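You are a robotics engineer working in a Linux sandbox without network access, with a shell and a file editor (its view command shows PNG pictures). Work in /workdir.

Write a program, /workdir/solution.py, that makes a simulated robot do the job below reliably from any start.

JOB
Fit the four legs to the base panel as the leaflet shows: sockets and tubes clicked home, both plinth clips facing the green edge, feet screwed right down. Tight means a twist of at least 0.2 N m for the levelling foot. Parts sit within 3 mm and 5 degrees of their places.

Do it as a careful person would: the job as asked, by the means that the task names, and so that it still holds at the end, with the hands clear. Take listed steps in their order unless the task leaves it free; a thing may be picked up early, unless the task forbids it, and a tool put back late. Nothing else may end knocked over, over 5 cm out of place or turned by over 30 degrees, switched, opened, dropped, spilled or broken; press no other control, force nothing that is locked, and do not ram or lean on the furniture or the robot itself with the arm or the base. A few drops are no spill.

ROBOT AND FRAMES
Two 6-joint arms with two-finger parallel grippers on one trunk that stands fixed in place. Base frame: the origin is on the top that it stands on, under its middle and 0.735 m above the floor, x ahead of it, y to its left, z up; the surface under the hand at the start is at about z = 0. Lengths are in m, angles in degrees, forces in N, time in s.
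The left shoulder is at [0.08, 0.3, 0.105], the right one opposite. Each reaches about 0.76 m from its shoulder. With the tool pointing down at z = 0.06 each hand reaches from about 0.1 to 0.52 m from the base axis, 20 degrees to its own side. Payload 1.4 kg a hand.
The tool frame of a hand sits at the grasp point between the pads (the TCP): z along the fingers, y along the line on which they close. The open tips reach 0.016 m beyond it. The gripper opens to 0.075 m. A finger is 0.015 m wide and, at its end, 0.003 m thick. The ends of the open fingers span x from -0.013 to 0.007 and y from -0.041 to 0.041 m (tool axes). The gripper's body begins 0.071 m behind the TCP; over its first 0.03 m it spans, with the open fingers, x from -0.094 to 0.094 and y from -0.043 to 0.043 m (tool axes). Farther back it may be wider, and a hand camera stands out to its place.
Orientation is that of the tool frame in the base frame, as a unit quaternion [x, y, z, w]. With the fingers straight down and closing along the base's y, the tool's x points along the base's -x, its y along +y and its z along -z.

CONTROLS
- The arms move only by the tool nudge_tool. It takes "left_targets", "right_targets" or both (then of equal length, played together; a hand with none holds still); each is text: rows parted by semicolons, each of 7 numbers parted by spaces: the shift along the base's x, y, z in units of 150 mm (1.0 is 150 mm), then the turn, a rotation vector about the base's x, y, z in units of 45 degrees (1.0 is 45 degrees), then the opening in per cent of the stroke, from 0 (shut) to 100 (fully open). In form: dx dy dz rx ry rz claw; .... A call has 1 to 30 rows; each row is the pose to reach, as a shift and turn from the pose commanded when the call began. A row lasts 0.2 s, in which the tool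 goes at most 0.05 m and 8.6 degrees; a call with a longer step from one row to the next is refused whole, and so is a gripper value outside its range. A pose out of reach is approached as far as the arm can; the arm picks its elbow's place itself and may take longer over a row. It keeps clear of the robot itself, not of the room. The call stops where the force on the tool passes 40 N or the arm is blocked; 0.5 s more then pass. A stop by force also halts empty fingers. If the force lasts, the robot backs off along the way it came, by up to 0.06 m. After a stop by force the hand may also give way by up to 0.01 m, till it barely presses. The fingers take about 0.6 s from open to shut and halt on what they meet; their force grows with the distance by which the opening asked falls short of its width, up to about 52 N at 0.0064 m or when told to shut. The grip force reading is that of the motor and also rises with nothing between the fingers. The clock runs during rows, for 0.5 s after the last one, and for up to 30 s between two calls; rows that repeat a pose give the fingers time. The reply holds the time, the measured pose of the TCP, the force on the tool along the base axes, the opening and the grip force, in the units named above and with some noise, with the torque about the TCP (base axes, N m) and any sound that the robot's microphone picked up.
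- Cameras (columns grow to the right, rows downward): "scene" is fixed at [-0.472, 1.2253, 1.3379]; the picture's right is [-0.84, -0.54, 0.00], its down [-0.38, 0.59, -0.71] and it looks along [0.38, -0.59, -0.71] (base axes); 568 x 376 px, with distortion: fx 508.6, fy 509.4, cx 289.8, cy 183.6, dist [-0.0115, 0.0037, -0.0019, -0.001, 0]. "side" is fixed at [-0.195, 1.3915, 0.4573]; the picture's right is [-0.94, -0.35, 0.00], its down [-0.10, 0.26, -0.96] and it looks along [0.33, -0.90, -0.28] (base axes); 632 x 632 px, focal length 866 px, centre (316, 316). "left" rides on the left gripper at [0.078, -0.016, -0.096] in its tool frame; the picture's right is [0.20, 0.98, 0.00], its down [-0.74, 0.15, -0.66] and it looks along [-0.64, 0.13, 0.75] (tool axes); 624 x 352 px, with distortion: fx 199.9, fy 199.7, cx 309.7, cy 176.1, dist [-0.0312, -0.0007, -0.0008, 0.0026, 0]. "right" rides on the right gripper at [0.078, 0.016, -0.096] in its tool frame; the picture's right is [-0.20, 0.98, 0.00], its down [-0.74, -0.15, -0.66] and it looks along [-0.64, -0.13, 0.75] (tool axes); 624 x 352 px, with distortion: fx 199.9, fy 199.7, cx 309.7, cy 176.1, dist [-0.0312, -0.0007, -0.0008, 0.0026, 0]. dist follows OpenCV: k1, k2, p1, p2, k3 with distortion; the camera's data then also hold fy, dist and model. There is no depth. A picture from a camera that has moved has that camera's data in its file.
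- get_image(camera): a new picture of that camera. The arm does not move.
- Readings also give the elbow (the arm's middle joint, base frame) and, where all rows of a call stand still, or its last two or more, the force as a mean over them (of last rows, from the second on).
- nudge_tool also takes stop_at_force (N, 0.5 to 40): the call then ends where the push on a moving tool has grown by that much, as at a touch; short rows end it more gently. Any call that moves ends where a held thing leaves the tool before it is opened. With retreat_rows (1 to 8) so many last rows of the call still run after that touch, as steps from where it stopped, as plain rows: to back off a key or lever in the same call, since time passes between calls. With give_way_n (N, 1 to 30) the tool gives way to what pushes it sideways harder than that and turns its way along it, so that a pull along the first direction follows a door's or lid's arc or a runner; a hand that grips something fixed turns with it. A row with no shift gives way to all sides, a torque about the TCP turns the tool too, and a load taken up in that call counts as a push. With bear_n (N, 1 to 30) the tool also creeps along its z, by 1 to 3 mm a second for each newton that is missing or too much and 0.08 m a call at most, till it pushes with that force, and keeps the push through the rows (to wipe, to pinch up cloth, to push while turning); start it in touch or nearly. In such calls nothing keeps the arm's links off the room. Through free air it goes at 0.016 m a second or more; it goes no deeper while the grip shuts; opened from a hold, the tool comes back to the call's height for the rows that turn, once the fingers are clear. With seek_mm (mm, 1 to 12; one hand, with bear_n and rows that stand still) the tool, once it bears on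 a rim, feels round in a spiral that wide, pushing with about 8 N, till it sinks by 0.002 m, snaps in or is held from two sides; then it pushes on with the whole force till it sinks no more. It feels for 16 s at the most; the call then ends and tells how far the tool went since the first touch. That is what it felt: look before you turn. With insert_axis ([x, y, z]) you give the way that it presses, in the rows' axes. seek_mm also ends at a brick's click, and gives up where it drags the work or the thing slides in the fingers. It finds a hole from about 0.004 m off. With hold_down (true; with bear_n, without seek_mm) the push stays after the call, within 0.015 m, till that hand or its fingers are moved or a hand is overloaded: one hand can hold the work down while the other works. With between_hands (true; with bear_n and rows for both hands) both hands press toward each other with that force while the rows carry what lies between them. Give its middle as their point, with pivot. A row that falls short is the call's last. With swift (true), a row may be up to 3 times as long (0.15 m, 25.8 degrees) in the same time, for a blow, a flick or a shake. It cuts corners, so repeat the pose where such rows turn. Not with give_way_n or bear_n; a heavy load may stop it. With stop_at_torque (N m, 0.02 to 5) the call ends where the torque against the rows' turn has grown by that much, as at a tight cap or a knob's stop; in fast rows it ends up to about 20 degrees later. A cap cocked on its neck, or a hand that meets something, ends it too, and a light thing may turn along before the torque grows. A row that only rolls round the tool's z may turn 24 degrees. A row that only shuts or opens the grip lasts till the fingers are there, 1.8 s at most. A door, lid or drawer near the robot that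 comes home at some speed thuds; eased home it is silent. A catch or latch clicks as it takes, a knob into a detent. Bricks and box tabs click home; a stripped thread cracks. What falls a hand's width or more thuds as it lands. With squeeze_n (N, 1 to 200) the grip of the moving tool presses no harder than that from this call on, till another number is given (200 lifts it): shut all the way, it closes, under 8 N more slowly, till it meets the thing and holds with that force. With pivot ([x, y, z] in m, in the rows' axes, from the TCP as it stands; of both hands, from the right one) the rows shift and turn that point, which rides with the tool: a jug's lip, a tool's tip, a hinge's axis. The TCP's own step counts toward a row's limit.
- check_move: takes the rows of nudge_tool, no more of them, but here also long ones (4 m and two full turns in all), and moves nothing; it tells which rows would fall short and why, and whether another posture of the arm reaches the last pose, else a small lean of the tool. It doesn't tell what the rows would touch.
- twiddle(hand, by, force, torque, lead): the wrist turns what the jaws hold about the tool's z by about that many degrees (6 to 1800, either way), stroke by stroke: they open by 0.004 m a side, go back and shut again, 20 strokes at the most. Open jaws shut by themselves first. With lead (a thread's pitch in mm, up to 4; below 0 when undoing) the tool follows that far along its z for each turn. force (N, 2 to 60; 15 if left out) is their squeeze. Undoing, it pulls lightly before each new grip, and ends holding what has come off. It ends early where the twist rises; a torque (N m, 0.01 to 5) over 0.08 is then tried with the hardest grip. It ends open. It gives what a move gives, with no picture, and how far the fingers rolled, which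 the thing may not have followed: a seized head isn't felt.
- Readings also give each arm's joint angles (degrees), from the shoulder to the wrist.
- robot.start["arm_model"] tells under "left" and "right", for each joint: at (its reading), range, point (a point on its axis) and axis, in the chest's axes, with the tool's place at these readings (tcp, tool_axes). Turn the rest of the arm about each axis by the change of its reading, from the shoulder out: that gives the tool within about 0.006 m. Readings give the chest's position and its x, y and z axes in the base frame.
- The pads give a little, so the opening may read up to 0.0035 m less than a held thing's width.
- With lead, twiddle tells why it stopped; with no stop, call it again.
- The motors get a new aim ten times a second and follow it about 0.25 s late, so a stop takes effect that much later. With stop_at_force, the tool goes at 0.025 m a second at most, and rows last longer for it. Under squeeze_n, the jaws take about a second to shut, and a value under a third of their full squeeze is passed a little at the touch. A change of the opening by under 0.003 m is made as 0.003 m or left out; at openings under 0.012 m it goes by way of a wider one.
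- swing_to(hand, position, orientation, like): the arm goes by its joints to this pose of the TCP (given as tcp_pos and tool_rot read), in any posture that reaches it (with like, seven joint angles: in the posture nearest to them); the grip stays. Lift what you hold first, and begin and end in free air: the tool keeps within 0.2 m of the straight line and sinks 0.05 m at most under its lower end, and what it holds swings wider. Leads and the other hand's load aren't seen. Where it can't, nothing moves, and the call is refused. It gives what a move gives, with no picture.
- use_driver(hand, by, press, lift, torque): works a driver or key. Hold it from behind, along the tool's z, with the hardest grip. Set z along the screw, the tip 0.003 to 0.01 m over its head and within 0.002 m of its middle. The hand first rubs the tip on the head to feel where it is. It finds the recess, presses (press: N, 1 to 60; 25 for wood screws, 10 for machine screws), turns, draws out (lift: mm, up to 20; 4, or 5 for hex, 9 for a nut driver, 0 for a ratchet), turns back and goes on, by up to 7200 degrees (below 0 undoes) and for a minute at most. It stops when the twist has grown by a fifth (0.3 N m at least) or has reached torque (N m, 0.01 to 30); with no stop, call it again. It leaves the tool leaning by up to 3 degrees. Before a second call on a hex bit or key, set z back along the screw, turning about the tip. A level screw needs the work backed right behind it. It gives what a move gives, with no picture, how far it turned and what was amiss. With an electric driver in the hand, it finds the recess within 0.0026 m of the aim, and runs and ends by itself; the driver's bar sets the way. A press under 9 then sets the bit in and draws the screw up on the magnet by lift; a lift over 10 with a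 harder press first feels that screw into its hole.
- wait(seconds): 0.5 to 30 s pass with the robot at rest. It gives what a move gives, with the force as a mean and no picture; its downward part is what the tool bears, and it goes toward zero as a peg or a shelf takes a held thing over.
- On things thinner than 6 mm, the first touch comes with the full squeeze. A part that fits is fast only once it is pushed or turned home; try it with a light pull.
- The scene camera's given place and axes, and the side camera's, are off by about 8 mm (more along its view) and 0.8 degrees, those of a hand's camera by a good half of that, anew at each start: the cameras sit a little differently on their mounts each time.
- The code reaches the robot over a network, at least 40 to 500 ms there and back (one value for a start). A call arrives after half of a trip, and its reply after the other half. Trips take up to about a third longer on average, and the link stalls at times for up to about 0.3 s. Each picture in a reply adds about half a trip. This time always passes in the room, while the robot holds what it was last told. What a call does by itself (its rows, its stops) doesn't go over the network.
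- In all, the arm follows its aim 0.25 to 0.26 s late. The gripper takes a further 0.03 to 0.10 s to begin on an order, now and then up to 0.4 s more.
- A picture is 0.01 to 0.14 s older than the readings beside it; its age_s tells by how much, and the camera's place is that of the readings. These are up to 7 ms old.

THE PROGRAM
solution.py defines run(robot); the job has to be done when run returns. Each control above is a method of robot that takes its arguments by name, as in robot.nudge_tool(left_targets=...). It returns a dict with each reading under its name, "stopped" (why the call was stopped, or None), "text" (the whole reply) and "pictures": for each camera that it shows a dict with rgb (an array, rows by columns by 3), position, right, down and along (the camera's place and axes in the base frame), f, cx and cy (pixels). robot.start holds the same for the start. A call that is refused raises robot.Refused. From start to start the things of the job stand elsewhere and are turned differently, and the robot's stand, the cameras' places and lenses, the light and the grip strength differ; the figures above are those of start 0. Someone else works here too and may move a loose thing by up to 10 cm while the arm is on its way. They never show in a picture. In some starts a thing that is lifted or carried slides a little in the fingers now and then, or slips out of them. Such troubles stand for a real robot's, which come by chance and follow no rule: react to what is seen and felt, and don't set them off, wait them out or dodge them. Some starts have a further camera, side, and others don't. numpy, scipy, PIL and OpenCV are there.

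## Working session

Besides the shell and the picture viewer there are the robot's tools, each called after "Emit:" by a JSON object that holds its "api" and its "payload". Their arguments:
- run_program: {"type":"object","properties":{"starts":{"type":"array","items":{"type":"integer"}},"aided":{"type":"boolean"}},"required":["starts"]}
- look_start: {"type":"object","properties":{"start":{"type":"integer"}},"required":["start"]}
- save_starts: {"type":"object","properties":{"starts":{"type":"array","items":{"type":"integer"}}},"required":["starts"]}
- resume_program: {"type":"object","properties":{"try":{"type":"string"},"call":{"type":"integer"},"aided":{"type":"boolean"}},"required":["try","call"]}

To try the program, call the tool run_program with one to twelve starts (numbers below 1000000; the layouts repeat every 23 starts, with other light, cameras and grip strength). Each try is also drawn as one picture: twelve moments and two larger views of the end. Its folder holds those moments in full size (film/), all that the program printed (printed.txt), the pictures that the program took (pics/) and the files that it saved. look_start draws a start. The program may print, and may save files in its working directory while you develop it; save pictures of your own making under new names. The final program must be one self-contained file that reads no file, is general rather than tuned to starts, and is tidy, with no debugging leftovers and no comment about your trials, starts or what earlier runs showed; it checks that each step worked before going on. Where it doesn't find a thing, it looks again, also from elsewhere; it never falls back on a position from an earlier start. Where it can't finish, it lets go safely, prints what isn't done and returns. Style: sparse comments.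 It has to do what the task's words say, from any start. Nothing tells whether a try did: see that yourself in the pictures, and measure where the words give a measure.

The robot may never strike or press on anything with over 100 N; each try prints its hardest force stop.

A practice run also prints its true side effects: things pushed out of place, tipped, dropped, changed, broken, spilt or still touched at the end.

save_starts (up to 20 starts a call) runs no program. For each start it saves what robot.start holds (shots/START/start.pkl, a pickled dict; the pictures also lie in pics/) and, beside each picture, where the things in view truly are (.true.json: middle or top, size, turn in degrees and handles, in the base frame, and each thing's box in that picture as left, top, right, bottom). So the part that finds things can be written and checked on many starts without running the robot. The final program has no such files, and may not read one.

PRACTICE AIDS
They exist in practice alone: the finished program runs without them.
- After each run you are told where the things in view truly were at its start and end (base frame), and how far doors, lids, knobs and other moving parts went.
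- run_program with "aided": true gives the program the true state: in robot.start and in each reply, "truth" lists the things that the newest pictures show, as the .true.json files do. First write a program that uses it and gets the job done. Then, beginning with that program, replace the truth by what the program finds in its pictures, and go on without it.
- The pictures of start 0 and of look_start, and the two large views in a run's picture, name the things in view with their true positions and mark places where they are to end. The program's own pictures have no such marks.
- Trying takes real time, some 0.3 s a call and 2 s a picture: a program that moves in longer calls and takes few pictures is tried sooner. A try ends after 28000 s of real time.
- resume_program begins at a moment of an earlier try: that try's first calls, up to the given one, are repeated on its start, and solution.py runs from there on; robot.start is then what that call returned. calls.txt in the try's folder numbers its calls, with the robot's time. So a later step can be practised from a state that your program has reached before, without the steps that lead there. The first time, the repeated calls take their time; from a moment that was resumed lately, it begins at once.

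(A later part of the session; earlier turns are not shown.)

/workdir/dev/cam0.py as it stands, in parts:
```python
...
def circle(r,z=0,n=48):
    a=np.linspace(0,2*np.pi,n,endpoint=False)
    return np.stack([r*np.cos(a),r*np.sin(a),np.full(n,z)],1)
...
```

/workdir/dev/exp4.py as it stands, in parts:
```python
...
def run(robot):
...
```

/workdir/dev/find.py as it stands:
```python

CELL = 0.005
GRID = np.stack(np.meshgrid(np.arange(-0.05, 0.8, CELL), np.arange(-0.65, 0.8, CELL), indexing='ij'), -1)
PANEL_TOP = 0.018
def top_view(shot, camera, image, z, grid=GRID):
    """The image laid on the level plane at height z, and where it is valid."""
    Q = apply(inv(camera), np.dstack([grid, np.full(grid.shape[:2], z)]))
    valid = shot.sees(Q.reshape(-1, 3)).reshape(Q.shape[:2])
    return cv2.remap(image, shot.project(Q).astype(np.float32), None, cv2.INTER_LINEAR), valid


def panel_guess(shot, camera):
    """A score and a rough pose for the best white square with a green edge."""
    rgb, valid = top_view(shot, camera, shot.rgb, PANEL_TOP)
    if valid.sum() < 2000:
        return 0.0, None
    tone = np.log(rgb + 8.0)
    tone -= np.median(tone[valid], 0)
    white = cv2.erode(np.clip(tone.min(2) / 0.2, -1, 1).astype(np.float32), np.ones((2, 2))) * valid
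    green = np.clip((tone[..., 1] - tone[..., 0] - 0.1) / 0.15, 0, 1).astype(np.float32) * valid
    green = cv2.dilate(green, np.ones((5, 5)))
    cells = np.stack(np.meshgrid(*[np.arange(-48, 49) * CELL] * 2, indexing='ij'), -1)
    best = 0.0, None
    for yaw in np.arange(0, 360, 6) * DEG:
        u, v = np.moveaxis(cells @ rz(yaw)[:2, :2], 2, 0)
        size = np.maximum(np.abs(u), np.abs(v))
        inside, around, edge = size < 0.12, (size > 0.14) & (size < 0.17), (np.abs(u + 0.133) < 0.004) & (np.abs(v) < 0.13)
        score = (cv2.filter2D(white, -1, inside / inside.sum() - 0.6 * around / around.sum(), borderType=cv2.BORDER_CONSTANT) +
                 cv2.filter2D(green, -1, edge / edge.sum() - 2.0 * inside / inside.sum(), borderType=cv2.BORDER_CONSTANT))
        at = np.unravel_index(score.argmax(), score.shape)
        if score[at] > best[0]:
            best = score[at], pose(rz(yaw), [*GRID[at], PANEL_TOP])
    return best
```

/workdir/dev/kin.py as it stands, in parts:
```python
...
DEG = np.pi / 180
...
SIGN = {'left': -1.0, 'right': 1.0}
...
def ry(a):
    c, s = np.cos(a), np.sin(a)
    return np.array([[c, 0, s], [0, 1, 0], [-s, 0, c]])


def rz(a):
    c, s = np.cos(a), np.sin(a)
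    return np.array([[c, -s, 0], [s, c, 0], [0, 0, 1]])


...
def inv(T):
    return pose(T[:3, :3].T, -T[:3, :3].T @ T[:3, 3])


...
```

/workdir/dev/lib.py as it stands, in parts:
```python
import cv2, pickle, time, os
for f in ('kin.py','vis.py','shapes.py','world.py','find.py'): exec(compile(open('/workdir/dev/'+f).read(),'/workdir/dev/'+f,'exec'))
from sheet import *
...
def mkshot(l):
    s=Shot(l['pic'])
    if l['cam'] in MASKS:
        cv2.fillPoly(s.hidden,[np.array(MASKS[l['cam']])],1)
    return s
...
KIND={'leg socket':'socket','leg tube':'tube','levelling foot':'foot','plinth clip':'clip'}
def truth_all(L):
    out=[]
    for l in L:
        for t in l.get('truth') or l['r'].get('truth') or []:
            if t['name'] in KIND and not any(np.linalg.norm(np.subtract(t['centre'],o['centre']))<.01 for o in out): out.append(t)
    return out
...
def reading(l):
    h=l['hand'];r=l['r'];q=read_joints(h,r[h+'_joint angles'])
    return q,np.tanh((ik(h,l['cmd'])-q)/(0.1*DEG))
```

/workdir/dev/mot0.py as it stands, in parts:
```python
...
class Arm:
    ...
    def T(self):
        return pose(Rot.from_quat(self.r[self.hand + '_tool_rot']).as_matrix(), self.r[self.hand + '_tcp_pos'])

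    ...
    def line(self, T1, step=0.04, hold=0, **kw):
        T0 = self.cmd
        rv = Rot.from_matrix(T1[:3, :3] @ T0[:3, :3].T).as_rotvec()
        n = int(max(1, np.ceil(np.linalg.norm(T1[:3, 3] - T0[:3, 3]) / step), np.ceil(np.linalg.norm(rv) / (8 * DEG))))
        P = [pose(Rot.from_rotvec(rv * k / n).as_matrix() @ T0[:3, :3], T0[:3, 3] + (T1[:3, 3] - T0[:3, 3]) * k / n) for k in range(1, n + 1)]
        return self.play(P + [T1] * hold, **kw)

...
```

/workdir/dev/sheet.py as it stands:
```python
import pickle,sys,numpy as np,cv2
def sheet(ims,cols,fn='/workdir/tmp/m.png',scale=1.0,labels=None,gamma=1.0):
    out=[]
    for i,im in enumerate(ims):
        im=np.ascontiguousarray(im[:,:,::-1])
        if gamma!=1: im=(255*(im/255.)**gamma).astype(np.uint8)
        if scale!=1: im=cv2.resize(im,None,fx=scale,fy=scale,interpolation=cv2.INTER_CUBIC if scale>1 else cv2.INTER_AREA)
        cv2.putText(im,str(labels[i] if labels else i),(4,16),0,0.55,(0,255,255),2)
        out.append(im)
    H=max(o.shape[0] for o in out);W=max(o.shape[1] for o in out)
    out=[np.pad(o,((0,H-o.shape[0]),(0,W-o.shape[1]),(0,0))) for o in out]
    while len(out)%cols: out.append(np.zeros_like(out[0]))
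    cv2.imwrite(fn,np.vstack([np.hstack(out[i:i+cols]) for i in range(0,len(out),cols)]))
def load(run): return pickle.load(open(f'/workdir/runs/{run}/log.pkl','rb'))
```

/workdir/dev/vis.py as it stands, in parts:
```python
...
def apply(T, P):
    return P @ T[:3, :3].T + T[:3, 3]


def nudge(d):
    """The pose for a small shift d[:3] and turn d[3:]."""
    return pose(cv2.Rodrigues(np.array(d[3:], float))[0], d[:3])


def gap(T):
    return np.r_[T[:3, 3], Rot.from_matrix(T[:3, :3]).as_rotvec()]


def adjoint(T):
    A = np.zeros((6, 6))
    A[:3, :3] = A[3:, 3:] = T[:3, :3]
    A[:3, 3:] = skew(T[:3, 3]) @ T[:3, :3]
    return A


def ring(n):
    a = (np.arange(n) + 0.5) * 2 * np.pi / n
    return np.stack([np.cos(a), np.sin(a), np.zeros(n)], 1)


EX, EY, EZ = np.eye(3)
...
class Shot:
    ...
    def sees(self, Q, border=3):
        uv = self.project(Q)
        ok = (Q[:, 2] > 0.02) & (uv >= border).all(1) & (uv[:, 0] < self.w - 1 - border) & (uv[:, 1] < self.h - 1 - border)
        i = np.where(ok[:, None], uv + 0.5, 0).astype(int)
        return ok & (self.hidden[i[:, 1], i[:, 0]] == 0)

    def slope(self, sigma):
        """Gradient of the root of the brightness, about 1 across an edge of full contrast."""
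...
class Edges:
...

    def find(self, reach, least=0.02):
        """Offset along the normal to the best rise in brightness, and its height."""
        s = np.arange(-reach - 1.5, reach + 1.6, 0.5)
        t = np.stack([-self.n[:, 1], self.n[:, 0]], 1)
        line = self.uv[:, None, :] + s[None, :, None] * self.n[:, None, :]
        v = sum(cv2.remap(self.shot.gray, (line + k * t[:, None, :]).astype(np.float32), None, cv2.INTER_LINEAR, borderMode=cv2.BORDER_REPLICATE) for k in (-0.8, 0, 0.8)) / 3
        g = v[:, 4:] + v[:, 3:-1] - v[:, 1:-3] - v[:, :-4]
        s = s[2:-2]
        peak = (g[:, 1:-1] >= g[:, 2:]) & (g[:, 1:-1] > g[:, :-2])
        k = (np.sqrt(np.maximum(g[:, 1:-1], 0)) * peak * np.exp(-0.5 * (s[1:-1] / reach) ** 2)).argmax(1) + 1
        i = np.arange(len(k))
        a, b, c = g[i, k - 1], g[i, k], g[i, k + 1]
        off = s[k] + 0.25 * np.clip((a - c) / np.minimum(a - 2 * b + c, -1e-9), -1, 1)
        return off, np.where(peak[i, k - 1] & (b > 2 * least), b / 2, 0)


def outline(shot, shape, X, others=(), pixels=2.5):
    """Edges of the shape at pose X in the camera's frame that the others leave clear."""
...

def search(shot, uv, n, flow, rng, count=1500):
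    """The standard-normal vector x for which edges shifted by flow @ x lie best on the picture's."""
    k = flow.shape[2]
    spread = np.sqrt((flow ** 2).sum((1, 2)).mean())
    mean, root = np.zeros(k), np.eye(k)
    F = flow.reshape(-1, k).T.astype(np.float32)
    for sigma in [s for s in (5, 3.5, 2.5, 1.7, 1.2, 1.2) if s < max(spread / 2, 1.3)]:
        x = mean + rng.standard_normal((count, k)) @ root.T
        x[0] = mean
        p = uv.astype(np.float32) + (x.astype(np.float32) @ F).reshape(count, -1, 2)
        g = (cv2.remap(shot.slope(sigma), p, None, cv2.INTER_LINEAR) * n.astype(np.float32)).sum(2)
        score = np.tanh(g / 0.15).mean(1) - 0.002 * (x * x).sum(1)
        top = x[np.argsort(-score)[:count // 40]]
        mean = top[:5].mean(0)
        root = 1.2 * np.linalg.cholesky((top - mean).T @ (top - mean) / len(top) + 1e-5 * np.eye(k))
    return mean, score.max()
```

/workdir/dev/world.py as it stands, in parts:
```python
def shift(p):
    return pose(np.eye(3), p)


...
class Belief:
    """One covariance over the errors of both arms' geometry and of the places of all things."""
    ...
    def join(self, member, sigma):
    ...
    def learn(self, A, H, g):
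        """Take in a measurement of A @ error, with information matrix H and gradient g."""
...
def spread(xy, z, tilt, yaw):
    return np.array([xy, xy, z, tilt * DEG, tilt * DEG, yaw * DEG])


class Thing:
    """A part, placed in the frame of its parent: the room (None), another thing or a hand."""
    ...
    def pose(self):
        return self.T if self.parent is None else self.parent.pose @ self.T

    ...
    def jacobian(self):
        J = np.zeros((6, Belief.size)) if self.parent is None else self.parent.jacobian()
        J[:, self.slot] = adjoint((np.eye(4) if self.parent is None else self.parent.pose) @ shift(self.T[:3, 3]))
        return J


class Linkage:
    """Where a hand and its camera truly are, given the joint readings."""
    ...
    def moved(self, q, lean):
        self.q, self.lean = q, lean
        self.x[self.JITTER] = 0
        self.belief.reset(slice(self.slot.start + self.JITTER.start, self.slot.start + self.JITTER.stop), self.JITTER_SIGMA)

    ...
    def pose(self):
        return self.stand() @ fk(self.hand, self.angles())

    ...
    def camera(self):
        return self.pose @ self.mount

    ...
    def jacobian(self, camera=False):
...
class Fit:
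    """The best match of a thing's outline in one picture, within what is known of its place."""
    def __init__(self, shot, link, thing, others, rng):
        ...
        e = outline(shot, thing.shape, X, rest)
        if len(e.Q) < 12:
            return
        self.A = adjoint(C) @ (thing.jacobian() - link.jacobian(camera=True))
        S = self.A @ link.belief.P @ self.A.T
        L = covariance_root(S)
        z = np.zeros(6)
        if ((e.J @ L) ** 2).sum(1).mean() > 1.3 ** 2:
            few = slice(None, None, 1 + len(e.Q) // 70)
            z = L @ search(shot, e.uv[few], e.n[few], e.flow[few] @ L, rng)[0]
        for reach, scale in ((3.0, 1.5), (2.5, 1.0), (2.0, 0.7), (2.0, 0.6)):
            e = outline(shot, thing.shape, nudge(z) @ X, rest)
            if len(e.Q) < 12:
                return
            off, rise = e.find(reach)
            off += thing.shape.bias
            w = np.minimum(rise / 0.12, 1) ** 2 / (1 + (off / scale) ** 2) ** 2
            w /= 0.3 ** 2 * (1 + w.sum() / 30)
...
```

```bash
cd /workdir/dev && export OMP_NUM_THREADS=1 OPENBLAS_NUM_THREADS=1 && cat > t2.py <<'E'
from lib import *
import sys
def truth_things(L):
    out=[]
    for t in truth_all(L):
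        k=KIND[t['name']];out.append((k,np.array(t['centre']),t['yaw'],t['tilt']))
    return out
def calibrate(run,verbose=False):
    L=load(run);B=Belief();links={h:Linkage(h,B) for h in SIGN};rng=np.random.default_rng(0)
    shots=[]
    for l in L:
        if l['kind']=='pic':
            s=mkshot(l);s.link=links[l['hand']];s.q,s.lean=reading(l);shots.append(s)
    for s in shots:
        s.link.moved(s.q,s.lean);s.score,T=panel_guess(s,s.link.camera);s.guess=None if T is None else inv(s.link.camera)@T
    order=sorted(shots,key=lambda s:-s.score)
    order[0].link.moved(order[0].q,order[0].lean)
    panel=Thing('panel',order[0].link.camera@order[0].guess);B.join(panel,spread(0.05,0.0002,0.02,8))
    done=set();out=''
    for s in order:
        s.link.moved(s.q,s.lean)
        if s.link.hand not in done:
            A=adjoint(inv(panel.pose))@(panel.jacobian()-s.link.jacobian(True))
            H=np.diag(spread(.012,.015,6,4)**-2.);B.learn(A,H,H@gap(inv(panel.pose)@s.link.camera@s.guess))
        f=s.fit=Fit(s,s.link,panel,[],rng)
        if f.count>40 and f.quality>0.6 and f.surprise<6:
            B.learn(f.A,f.H,f.g);done.add(s.link.hand)
        if f.count: out+=' %s%.2f/%.0f'%(s.link.hand[0],f.quality,f.surprise)
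    if verbose: print(run[-2:],out,panel.T[:3,3],gap(panel.T)[5].round(3))
    return L,B,links,shots,panel
if __name__=='__main__':
  for n in range(12):
    R=calibrate('008_start%d'%n,True)
    pickle.dump(R,open('/tmp/cal%d.pkl'%n,'wb'))
E
sed -i 's/^import cv2, pickle, time, os/import cv2, pickle, time, os, sys/' lib.py
time python3 t2.py
```

```text
t0  r0.99/3 l0.99/1 l1.00/2 l1.00/1 r1.00/1 l1.00/1 l1.00/1 r1.00/1 l1.00/1 r0.98/1 r1.00/0 l1.00/1 l0.92/0 l1.00/1 [0.36  0.165 0.018] -0.001
t1  r0.99/2 r1.00/2 l0.99/3 l0.95/1 l0.99/2 l0.99/1 r1.00/2 l0.97/1 r1.00/1 l0.99/2 r1.00/1 l0.85/1 l0.95/0 l1.00/1 r1.00/0 r1.00/0 [0.364 0.165 0.018] -0.003
t2  r0.98/3 r0.99/1 l0.96/1 l0.99/1 l1.00/1 l0.99/2 r1.00/2 l0.97/2 r0.97/1 r1.00/1 l0.94/1 l0.95/2 l1.00/1 r0.81/1 l0.88/1 r1.00/2 [0.308 0.114 0.018] -0.004
t3  r0.99/2 r0.99/2 l1.00/1 r0.97/1 l1.00/2 l1.00/1 l1.00/1 r1.00/1 r1.00/1 l1.00/1 l1.00/1 l1.00/1 l1.00/1 r1.00/0 l1.00/1 [0.365 0.067 0.018] 0.008
t4  r0.95/2 r1.00/3 l1.00/2 l1.00/1 l1.00/1 l1.00/1 l1.00/3 l1.00/2 r1.00/0 r1.00/1 r1.00/1 l1.00/1 l1.00/1 l1.00/1 [0.37  0.165 0.018] 0.001
t5  r1.00/3 l0.99/1 r1.00/3 l1.00/2 l1.00/1 l1.00/1 l1.00/1 l1.00/1 r1.00/2 r1.00/1 l1.00/1 r1.00/1 r1.00/0 l1.00/1 l1.00/1 [0.358 0.165 0.018] -0.004
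t6  r0.98/1 r1.00/3 l1.00/4 l1.00/2 l1.00/1 l1.00/0 l1.00/1 r1.00/2 l1.00/1 r1.00/1 r1.00/1 l1.00/1 l1.00/1 l1.00/1 [0.357 0.163 0.018] 0.002
t7  l1.00/3 r0.95/3 l1.00/3 l1.00/2 l1.00/2 r0.95/1 l0.97/1 r0.99/3 r0.97/2 r0.98/1 l1.00/2 l1.00/1 r1.00/1 l1.00/1 [0.369 0.066 0.018] 0.005
t8  r0.99/3 r1.00/1 l1.00/2 l1.00/3 l1.00/1 l1.00/1 l1.00/1 l1.00/0 r1.00/1 r1.00/1 l1.00/1 r1.00/1 l1.00/1 l1.00/0 [0.354 0.164 0.018] -0.004
t9  l1.00/3 r0.99/2 l1.00/3 r0.99/3 r0.99/4 l1.00/2 r1.00/1 l1.00/3 l1.00/2 r1.00/1 l1.00/1 l1.00/1 l1.00/1 r1.00/1 r1.00/2 l1.00/1 [0.36  0.063 0.018] -0.002
10  r1.00/4 l0.99/2 l1.00/1 r1.00/2 l1.00/2 l1.00/1 l0.99/1 l1.00/1 r1.00/1 r1.00/1 r1.00/1 l0.90/1 l0.97/1 l1.00/1 [0.361 0.163 0.018] -0.009
11  r0.41/3 l1.00/4 r0.43/6 l1.00/4 l1.00/3 l1.00/2 r1.00/3 l1.00/2 r1.00/5 l1.00/3 r1.00/1 l1.00/1 l0.97/1 l0.97/1 r1.00/3 [0.359 0.17  0.018] 0.011
real	1m17.721s
user	1m11.635s
sys	0m1.392s
```

```bash
cd /workdir/dev && export OMP_NUM_THREADS=1 OPENBLAS_NUM_THREADS=1 && cat > t3.py <<'E'
from t2 import *
ims=[]
G=np.stack(np.meshgrid(np.arange(-0.05, 0.8, .0015), np.arange(-0.65, 0.8, .0015), indexing='ij'), -1)
for n in (2,9):
    L,B,links,shots,panel=pickle.load(open('/tmp/cal%d.pkl'%n,'rb'))
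    acc=0;W=0;V=[]
    for s in shots:
        s.link.moved(s.q,s.lean);C=s.link.camera
        im,v=top_view(s,C,s.rgb,0.018,G)
        d=np.linalg.norm(np.dstack([G-C[:2,3],np.full(G.shape[:2],C[2,3])]),axis=2)
        w=v*(C[2,3]/d)**6/d**2*(-C[2,2]>.8)
        acc=acc+im*w[...,None];W=W+w
    im=(acc/(W[...,None]+1e-9)).astype(np.uint8)[::-1,::-1].copy()
    for x in np.arange(0,.81,.1): 
        r=int((.8-x)/.0015);cv2.line(im,(0,r),(12,r),(255,255,0));cv2.putText(im,'%.1f'%x,(14,r+4),0,.4,(255,255,0))
    for y in np.arange(-.6,.81,.1):
        c=int((.8-y)/.0015);cv2.line(im,(c,0),(c,12),(255,255,0));cv2.putText(im,'%.1f'%y,(c-10,24),0,.4,(255,255,0))
    ims.append(im)
sheet(ims,1,scale=1.3)
E
python3 t3.py && echo ok
```

```text
ok
```

View /workdir/tmp/m.png

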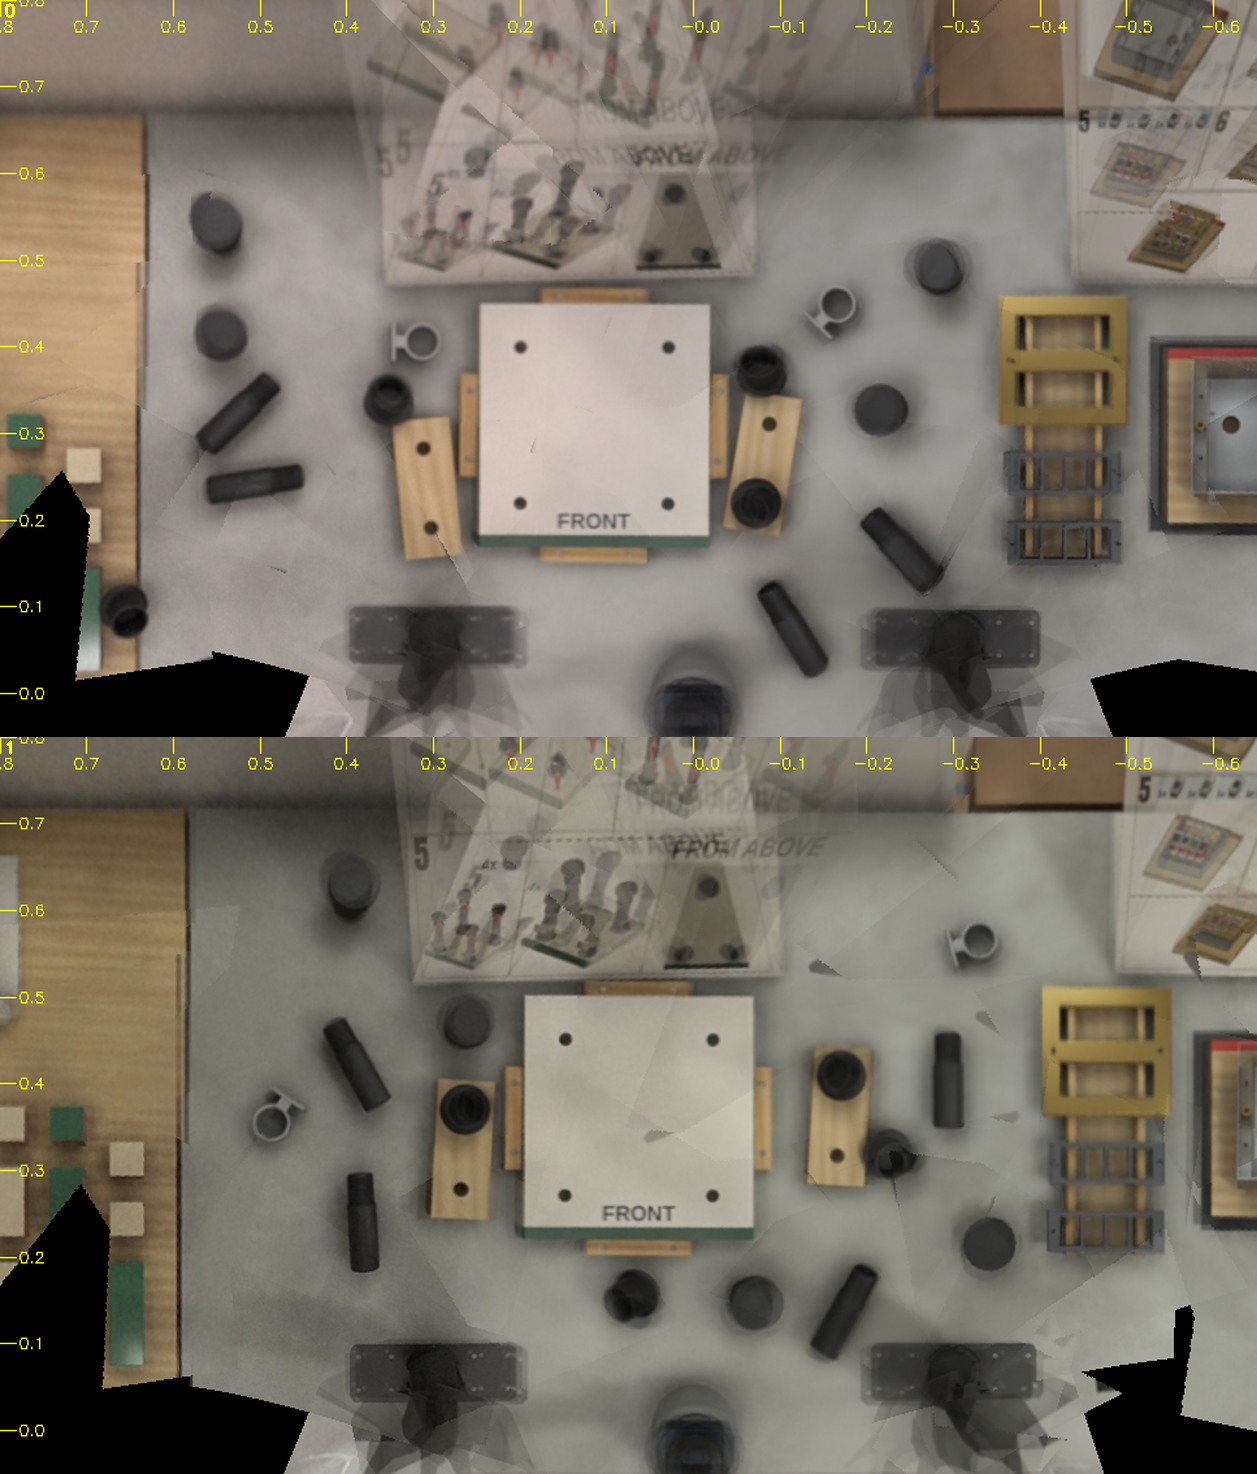

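```bash
cd /workdir/dev && export OMP_NUM_THREADS=1 OPENBLAS_NUM_THREADS=1 && python3 - <<'E'
s=open('vis.py').read()
a=s.index('def search(')
s=s[:a]+'''def search(groups, rng, count=1500):
    """The standard-normal x for which edges lie best on the pictures'; a group is (shot, uv, normals, shift per x)."""
    k = groups[0][3].shape[2]
    reach = np.mean([np.sqrt((flow ** 2).sum((1, 2)).mean()) for *_, flow in groups])
    total = sum(len(uv) for _, uv, _, _ in groups)
    mean, root = np.zeros(k), np.eye(k)
    for sigma in [s for s in (5, 3.5, 2.5, 1.7, 1.2, 1.2) if s < max(reach / 2, 1.3)]:
        x = (mean + rng.standard_normal((count, k)) @ root.T).astype(np.float32)
        x[0] = mean
        score = -0.002 * (x * x).sum(1)
        for shot, uv, n, flow in groups:
            p = uv.astype(np.float32) + (x @ flow.reshape(-1, k).T.astype(np.float32)).reshape(count, -1, 2)
            g = cv2.remap(shot.slope(sigma), p, None, cv2.INTER_LINEAR) * (n / 0.15).astype(np.float32)
            score += np.tanh(g[..., 0] + g[..., 1]).sum(1) / total
        top = x[np.argsort(-score)[:max(8, count // 40)]]
        mean = top[:4].mean(0)
        root = 1.2 * np.linalg.cholesky((top - mean).T @ (top - mean) / len(top) + 1e-4 * np.eye(k))
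    return mean, score.max()
'''
s=s.replace('''    def find(self, reach''','''    def group(self, L, most):
        few = slice(None, None, 1 + len(self.Q) // most)
        return self.shot, self.uv[few], self.n[few], self.flow[few] @ L

    def find(self, reach''')
open('vis.py','w').write(s)
s=open('world.py').read()
s=s.replace('''            few = slice(None, None, 1 + len(e.Q) // 70)
            z = L @ search(shot, e.uv[few], e.n[few], e.flow[few] @ L, rng)[0]''','''            z = L @ search([e.group(L, 70)], rng)[0]''')
open('world.py','w').write(s)
s=open('find.py').read()
s=s.replace('CELL = 0.005','CELL = 0.0025').replace("top_view(shot, camera, shot.rgb, PANEL_TOP)","top_view(shot, camera, shot.rgb, PANEL_TOP, GRID[::2, ::2])").replace("np.arange(-48, 49) * CELL]","np.arange(-48, 49) * 2 * CELL]").replace("[*GRID[at], PANEL_TOP]","[*GRID[::2, ::2][at], PANEL_TOP]")
s+='''

def mosaic(views):
    """Brightness seen from above, 1 on the bare table, and how well each cell was seen."""
    total, weights = 0, 1e-6
    for shot, C in views:
        value, valid = top_view(shot, C, shot.rgb.max(2).astype(np.float32), 0.019)
        d2 = ((GRID - C[:2, 3]) ** 2).sum(2) + C[2, 3] ** 2
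        w = valid * (C[2, 3] ** 2 / d2) ** 3 / d2
        if w.max() > 0.3:
            total, weights = total + w * value / np.median(value[w > 0.1 * w.max()]), weights + w
    return np.where(weights > 0.1, total / weights, 1).astype(np.float32), weights


def peaks(score, least, apart):
    n = int(2 * apart / CELL) | 1
    found = []
    for at in sorted(np.argwhere((score >= cv2.dilate(score, np.ones((5, 5)))) & (score > least)), key=lambda at: -score[tuple(at)]):
        if all(np.abs(at - other).max() > n // 2 for other in found):
            found.append(at)
    return [tuple(at) for at in found]


def sightings(views, allowed):
    """Rough guesses from the view from above: lists of (kind, pose) that may explain one spot."""
    bright, _ = mosaic(views)
    dark = np.clip((0.72 - bright) / 0.2, 0, 1)
    cells = np.stack(np.meshgrid(*[np.arange(-28, 29) * CELL] * 2, indexing='ij'), -1)
    r = np.linalg.norm(cells, axis=2)

    def contrast(image, inside, around, weight):
        return cv2.filter2D(image, -1, inside / inside.sum() - weight * around / around.sum()) * allowed

    for at in peaks(contrast(dark, r < 0.022, (r > 0.036) & (r < 0.046), 0.7), 0.4, 0.015)[:30]:
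        x, y = GRID[at]
        yield ([(kind, shift([x, y, z])) for kind, z in (('foot', 0.021), ('socket', 0.022), ('socket', 0.028), ('tube', 0.0535))] +
               [('socket', pose(rz(a) @ ry(27.5 * DEG), [x, y, 0.022])) for a in np.arange(0, 360, 45) * DEG])
    yaws, scores = np.arange(0, 180, 7.5) * DEG, []
    for yaw in yaws:
        u, v = np.abs(np.moveaxis(cells @ rz(yaw)[:2, :2], 2, 0))
        scores.append(contrast(dark, (u < 0.05) & (v < 0.013), (u < 0.066) & (v < 0.03) & ((u > 0.058) | (v > 0.022)), 0.7))
    for at in peaks(np.max(scores, 0), 0.55, 0.015)[:20]:
        yaw = yaws[np.argmax([s[at] for s in scores])]
        yield [('tube', pose(rz(yaw + flip) @ ry(np.pi / 2), [*GRID[at], 0.017])) for flip in (0, np.pi)]
    ridge = np.minimum(*[contrast(bright, np.abs(r - 0.0192) < 0.0016, np.abs(r - other) < 0.0016, 1) for other in (0.0135, 0.0245)])
    for at in peaks(ridge, 0.03, 0.015)[:12]:
        yield [('clip', pose(rz(a), [*GRID[at], 0.009])) for a in np.arange(0, 360, 22.5) * DEG]


def judge(views, kind, T, others, sigma, rng):
    """Slide and turn a guess on the table to where it best fits all views; gives its score and pose."""
    groups = []
    for shot, C in views:
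        back = inv(C)
        e = outline(shot, SHAPES[kind], back @ T, [(o.shape, back @ o.pose) for o in others])
        if len(e.Q) >= 12:
            groups.append(e.group(adjoint(back @ shift(T[:3, 3])) * sigma, 36))
    if not groups:
        return 0.0, T
    x, score = search([(s, uv, n, flow[..., sigma > 0]) for s, uv, n, flow in groups], rng, 150)
    d = np.zeros(6)
    d[sigma > 0] = x * sigma[sigma > 0]
    return score, pose(nudge(d)[:3, :3] @ T[:3, :3], T[:3, 3] + d[:3])


def best_views(views, p, most=5):
    rated = []
    for shot, C in views:
        d = C[:3, 3] - p
        seen = shot.sees(apply(inv(C), p + 0.02 * ring(8))).mean()
        rated.append(seen ** 2 * d[2] / np.linalg.norm(d) ** 2.5)
    return [views[i] for i in np.argsort(rated)[::-1][:most] if rated[i] > 0.25 * max(rated) > 0]


def detect(views, allowed, others, rng):
    """(score, kind, pose) of the parts seen, best first, no two in one place."""
    rated = []
    for guesses in sightings(views, allowed):
        near = best_views(views, guesses[0][1][:3, 3])
        tried = sorted([(*judge(near[:3], kind, T, others, spread(0.006, 0, 0, 10), rng), kind) for kind, T in guesses], key=lambda t: -t[0])
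        rated += [(*judge(near, kind, T, others, spread(0.002, 0, 0, 6), rng), kind) for score, T, kind in tried[:4] if score > 0.15]
    found = []
    for score, T, kind in sorted(rated, key=lambda t: -t[0]):
        if all(clearance(kind, T, k, U) > -0.008 for _, k, U in found):
            found.append((score, kind, T))
    return found


def beads(kind, T):
    """Centres and the radius of spheres that roughly fill a part."""
    if kind == 'tube':
        return apply(T, np.linspace(-0.04, 0.04, 7)[:, None] * EZ), 0.017
    return T[None, :3, 3], 0.025


def clearance(kind, T, other, U):
    (a, ra), (b, rb) = beads(kind, T), beads(other, U)
    return np.linalg.norm((a[:, None] - b)[..., :2], axis=2).min() - ra - rb
'''
open('find.py','w').write(s)
E
cat > t4.py <<'E'
from t2 import *
def compare(L,panel,found,run):
    T=truth_things(L);s='';used=set()
    n=int(run.split('start')[1])%23
    off=np.median([c[:2]-U[:2,3] for k,c,_,_ in T for _,kk,U in found if kk==k and k!='clip' and np.linalg.norm(c-U[:3,3])<.02],0)
    for k,c,yaw,tilt in T:
        i=min(range(len(found)),key=lambda i:np.linalg.norm(found[i][2][:2,3]+off-c[:2]))
        sc,kk,U=found[i];p=U[:3,3]+(U[:3,0]*.007 if kk=='clip' else 0);d=np.linalg.norm(p[:2]+off-c[:2]);t=np.degrees(np.arccos(U[2,2]))
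        ok=kk==k and d<.006 and abs(t-tilt)<10 and abs(U[2,3]-c[2])<.003
        s+=' %s%.2f'%(k[0],sc)+('' if ok else '!(%s %.0f t%.0f z%.0f at %s)'%(kk,d*1000,t,U[2,3]*1000,c[:2]));used.add(i)
    return s+' | '+' '.join('%s%.2f(%.2f,%.2f)'%(k[0],sc,*U[:2,3]) for i,(sc,k,U) in enumerate(found) if i not in used and sc>.3)
def allowed_area(panel):
    u,v=np.moveaxis((GRID-panel.T[:2,3])@panel.T[:2,:2],2,0)
    ok=(u<.36)&(np.abs(v)<.62)&~((u>.14)&(np.abs(v-.03)<.2))&~((np.abs(u)<.15)&(np.abs(v)<.14))&(GRID[...,0]>0.0)
    return ok.astype(np.float32)
if __name__=='__main__':
  for n in map(int,sys.argv[1:]):
    L,B,links,shots,panel=pickle.load(open('/tmp/cal%d.pkl'%n,'rb'))
    views=[]
    for s in shots: s.link.moved(s.q,s.lean);views.append((s,s.link.camera))
    t0=time.time();found=detect(views,allowed_area(panel),[],np.random.default_rng(0))
    print(n,'%.0fs'%(time.time()-t0),compare(L,panel,found,'start%d'%n),flush=True)
    pickle.dump(found,open('/tmp/found%d.pkl'%n,'wb'))
E
python3 t4.py 0 1 2 3 4 5 & python3 t4.py 6 7 8 9 10 11; wait
```

```text
6 3s  c0.46 c0.40!(socket 13 t28 z22 at [ 0.544 -0.154]) s0.90!(socket 0 t28 z22 at [0.152 0.328]) t0.87 f0.92 s0.91 t0.94 f0.96 s0.96 t0.95 f0.93 s0.97 t0.95 f0.96 | s0.44(0.23,-0.34) t0.43(0.08,-0.28) s0.39(0.07,0.22) s0.36(0.07,-0.38) s0.34(0.29,-0.34) s0.31(-0.01,0.01)
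0 4s  c0.57 c0.38 s0.96 t0.91 f0.96 s0.97 t0.94 f0.96 s0.95 t0.94 f0.96 s0.98 t0.92 f0.95 | s0.45(0.23,-0.33) t0.44(0.08,-0.27) t0.41(0.08,0.27) s0.36(0.23,-0.42) s0.32(0.31,-0.35) s0.31(0.03,0.01) t0.30(-0.01,-0.00) s0.30(0.07,-0.38)
7 3s  c0.39!(socket 14 t28 z22 at [0.444 0.449]) c0.44 s0.93 t0.82 f0.85 s0.93 t0.92 f0.95 s0.95 t0.95 f0.79 s0.96 t0.85 f0.89 | t0.48(0.09,0.27) t0.43(0.09,-0.33) s0.37(0.08,-0.22) s0.33(0.00,0.34)
1 3s  c0.51 c0.38 s0.94 t0.89 f0.83 s0.92 t0.90 f0.92 s0.95 t0.92 f0.78 s0.86 t0.94 f0.95 | t0.43(0.08,0.27) t0.42(0.08,-0.27) t0.33(0.14,0.73) s0.32(0.07,0.38) t0.32(-0.01,-0.00) s0.31(0.23,-0.41)
8 3s  c0.44!(socket 12 t28 z22 at [0.507 0.518]) c0.43!(socket 9 t28 z22 at [ 0.579 -0.142]) s0.95 t0.93 f0.95 s0.97 t0.87 f0.96 s0.95 t0.95 f0.97 s0.98 t0.96 f0.96 | t0.41(0.07,-0.27) t0.40(0.08,0.28) t0.36(0.13,0.74) s0.34(0.00,0.30) s0.33(0.06,-0.38)
2 3s  c0.49 c0.43!(socket 23 t28 z22 at [ 0.451 -0.159]) s0.82 t0.92 f0.93 s0.95 t0.95 f0.95 s0.85 t0.92 f0.89 s0.91 t0.92 f0.94 | t0.47(0.08,-0.35) s0.47(0.12,0.76) s0.40(0.17,-0.40) t0.40(0.08,0.27) s0.35(0.07,-0.23) t0.34(-0.01,-0.00)
9 3s  c0.51 c0.46!(socket 13 t28 z22 at [ 0.57  -0.322]) s0.94 t0.93 f0.86 s0.89 t0.94 f0.88 s0.92 t0.87 f0.82 s0.93 t0.92 f0.82 | s0.47(0.07,0.30) t0.42(0.08,-0.34) s0.40(0.07,-0.23) s0.39(0.07,0.22) t0.32(-0.01,-0.00)
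3 3s  c0.52 c0.43!(socket 13 t28 z22 at [ 0.529 -0.314]) s0.96 t0.91 f0.84 s0.86 t0.87 f0.85 s0.97 t0.91 f0.74 s0.93 t0.95 f0.93 | t0.46(0.09,-0.33) s0.39(-0.01,-0.02) t0.38(0.08,0.33) s0.38(0.24,-0.50) s0.37(0.08,-0.22)
10 4s  c0.40!(socket 12 t28 z22 at [0.416 0.396]) c0.45!(socket 19 t28 z22 at [ 0.533 -0.158]) s0.90 t0.94 f0.90 s0.96 t0.95 f0.78 s0.95 t0.94 f0.93 s0.97 t0.95 f0.91 | t0.37(0.08,-0.26) t0.37(0.08,0.29) s0.34(-0.00,0.35)
4 3s  c0.47 c0.50 s0.86 t0.93 f0.97 s0.93 t0.95 f0.95 s0.97 t0.93 f0.94 s0.93 t0.90 f0.96 | t0.40(0.09,-0.26) t0.39(0.09,0.27) s0.36(-0.00,-0.02) s0.30(0.31,-0.34)
11 3s  c0.42 c0.34 s0.95 t0.88 f0.97!(foot 6 t0 z21 at [0.592 0.573]) s0.95 t0.91 f0.94 s0.93 t0.94!(tube 6 t90 z17 at [0.368 0.558]) f0.88 s0.85 t0.73 f0.69 | t0.39(0.08,0.27) t0.39(0.13,0.77) s0.37(0.07,0.38) t0.36(0.09,-0.27)
5 3s  c0.52 c0.37!(socket 16 t28 z22 at [ 0.569 -0.129]) s0.94 t0.92 f0.97 s0.92 t0.90 f0.96 s0.94 t0.96 f0.92 s0.98 t0.93 f0.97 | t0.45(0.08,-0.34) s0.44(0.22,-0.33) t0.40(0.08,0.28) s0.35(0.07,-0.22) s0.33(0.30,-0.34) t0.33(-0.01,-0.00) s0.32(0.07,0.38) s0.31(0.22,-0.41)
```

```bash
cd /workdir/dev && export OMP_NUM_THREADS=1 OPENBLAS_NUM_THREADS=1 && python3 - <<'E'
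s=open('find.py').read()
s=s.replace("        if all(clearance(kind, T, k, U) > -0.008 for _, k, U in found):","        if score > (0.3 if kind == 'clip' else 0.58) and all(clearance(kind, T, k, U) > -0.008 for _, k, U in found):")
open('find.py','w').write(s)
E
cat > t5.py <<'E'
from t4 import *
def refine(n):
    L,B,links,shots,panel=pickle.load(open('/tmp/cal%d.pkl'%n,'rb'));rng=np.random.default_rng(0)
    views=[]
    for s in shots: s.link.moved(s.q,s.lean);views.append((s,s.link.camera))
    found=detect(views,allowed_area(panel),[],rng)
    things=[panel]
    for sc,k,T in found:
        t=Thing(k,T);B.join(t,spread(.003,.0003,1.5 if 0.5<T[2,2]<.95 else .3,5));things.append(t)
    for s in shots:
        s.link.moved(s.q,s.lean);s.fits=[]
        for t in things:
            if np.linalg.norm(t.pose[:3,3]-s.link.camera[:3,3])>.55: continue
            f=Fit(s,s.link,t,[o for o in things if o is not t and o is not panel],rng);f.thing=t;s.fits.append(f)
            if f.count>15 and f.quality>.6 and f.surprise<5: B.learn(f.A,f.H,f.g)
        s.C=s.link.camera
    return L,B,links,shots,things
if __name__=='__main__':
  for n in map(int,sys.argv[1:]):
    R=refine(n);pickle.dump(R,open('/tmp/ref%d.pkl'%n,'wb'));L,B,links,shots,things=R
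    print(n,compare(L,None,[(1,t.kind,t.T) for t in things[1:]],'start%d'%n).replace('1.00',''),{k:np.mean([f.quality for s in shots for f in s.fits if f.count>15 and f.thing.kind==k]).round(2) for k in SHAPES},'mount sd',[(np.sqrt(np.diag(B.P)[l.slot][30:33])*1000).round(1) for l in links.values()])
E
python3 t5.py 0 1 2 3 4 5 & python3 t5.py 6 7 8 9 10 11; wait
cat > t6.py <<'E'
from t5 import *
g=np.arange(-.04,.05,.00025);G=np.stack(np.meshgrid(g,g,indexing='ij'),-1)
acc=0;ims=[]
for n in range(12):
    L,B,links,shots,things=pickle.load(open('/tmp/ref%d.pkl'%n,'rb'))
    for t in things:
        if t.kind=='clip':
            s,C=best_views([(s,s.C) for s in shots],t.T[:3,3])[0]
            im,v=top_view(s,inv(t.T)@C,s.rgb,0.009,G);im=im/np.median(im)*128
            acc=acc+im;ims.append(np.clip((im-128)*2+128,0,255).astype(np.uint8))
im=np.clip((acc/len(ims)-128)*3+128,0,255).astype(np.uint8);im2=im.copy()
for p in SHAPES['clip'].lines[0]: cv2.circle(im2,(int((p[1]+.04)/.00025),int((p[0]+.04)/.00025)),2,(255,0,0),-1)
sheet([im,im2]+ims[:8],5)
E
python3 t6.py && echo ok
```

```text
6  c c!(foot 125 t0 z21 at [ 0.544 -0.154]) s!(socket 1 t27 z22 at [0.152 0.328]) t f s t f s t f s t f |  {'panel': np.float64(1.0), 'clip': np.float64(0.89), 'socket': np.float64(0.93), 'tube': np.float64(0.96), 'foot': np.float64(0.99)} mount sd [array([0.7, 0.4, 0.7]), array([0.7, 0.6, 1. ])]
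7  c!(tube 115 t90 z17 at [0.444 0.449]) c s t f s t f s t f s t f |  {'panel': np.float64(0.98), 'clip': np.float64(0.8), 'socket': np.float64(0.94), 'tube': np.float64(0.94), 'foot': np.float64(0.97)} mount sd [array([0.7, 0.4, 0.8]), array([0.7, 0.5, 1. ])]
8  c!(foot 121 t0 z21 at [0.507 0.518]) c s t f s t f s t f s t f |  {'panel': np.float64(1.0), 'clip': np.float64(0.83), 'socket': np.float64(0.96), 'tube': np.float64(0.96), 'foot': np.float64(1.0)} mount sd [array([0.7, 0.4, 0.7]), array([0.7, 0.6, 1.1])]
9  c c!(tube 164 t90 z17 at [ 0.57  -0.322]) s t f s t f s t f s t f |  {'panel': np.float64(1.0), 'clip': np.float64(0.97), 'socket': np.float64(0.94), 'tube': np.float64(0.94), 'foot': np.float64(0.98)} mount sd [array([0.7, 0.4, 0.8]), array([0.7, 0.5, 1. ])]
10  c!(tube 120 t90 z17 at [0.416 0.396]) c!(foot 101 t0 z21 at [ 0.533 -0.158]) s t f s t f s t f s t f |  {'panel': np.float64(0.99), 'clip': np.float64(nan), 'socket': np.float64(0.98), 'tube': np.float64(0.96), 'foot': np.float64(1.0)} mount sd [array([0.7, 0.4, 0.8]), array([0.7, 0.6, 1.1])]
11  c c s t f s t f s t f s t f |  {'panel': np.float64(1.0), 'clip': np.float64(0.9), 'socket': np.float64(0.94), 'tube': np.float64(0.94), 'foot': np.float64(0.99)} mount sd [array([0.7, 0.4, 0.7]), array([0.8, 0.7, 1.4])]
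0  c c s t f s t f s t f s t f |  {'panel': np.float64(0.99), 'clip': np.float64(0.87), 'socket': np.float64(0.97), 'tube': np.float64(0.94), 'foot': np.float64(1.0)} mount sd [array([0.7, 0.4, 0.7]), array([0.7, 0.6, 1. ])]
1  c c s t f s t f s t f s t f |  {'panel': np.float64(0.97), 'clip': np.float64(0.84), 'socket': np.float64(0.88), 'tube': np.float64(0.92), 'foot': np.float64(0.98)} mount sd [array([0.7, 0.4, 0.7]), array([0.7, 0.5, 1. ])]
2  c c!(socket 110 t27 z22 at [ 0.451 -0.159]) s t f s t f s t f s t f |  {'panel': np.float64(0.97), 'clip': np.float64(0.81), 'socket': np.float64(0.87), 'tube': np.float64(0.93), 'foot': np.float64(1.0)} mount sd [array([0.7, 0.4, 0.8]), array([0.7, 0.5, 1. ])]
3  c c s t f s t f s t f s t f |  {'panel': np.float64(1.0), 'clip': np.float64(0.88), 'socket': np.float64(0.93), 'tube': np.float64(0.94), 'foot': np.float64(0.99)} mount sd [array([0.7, 0.4, 0.8]), array([0.7, 0.5, 0.9])]
4  c c s t f s t f s t f s t f |  {'panel': np.float64(1.0), 'clip': np.float64(0.93), 'socket': np.float64(0.94), 'tube': np.float64(0.95), 'foot': np.float64(1.0)} mount sd [array([0.7, 0.4, 0.7]), array([0.7, 0.6, 1.1])]
5  c c!(foot 146 t0 z21 at [ 0.569 -0.129]) s t f s t f s t f s t f |  {'panel': np.float64(1.0), 'clip': np.float64(0.9), 'socket': np.float64(0.97), 'tube': np.float64(0.93), 'foot': np.float64(0.99)} mount sd [array([0.7, 0.4, 0.7]), array([0.8, 0.7, 1.1])]
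ok
numpy/_core/fromnumeric.py:3860: RuntimeWarning: Mean of empty slice.
  return _methods._mean(a, axis=axis, dtype=dtype,
numpy/_core/_methods.py:144: RuntimeWarning: invalid value encountered in scalar divide
  ret = ret.dtype.type(ret / rcount)
```

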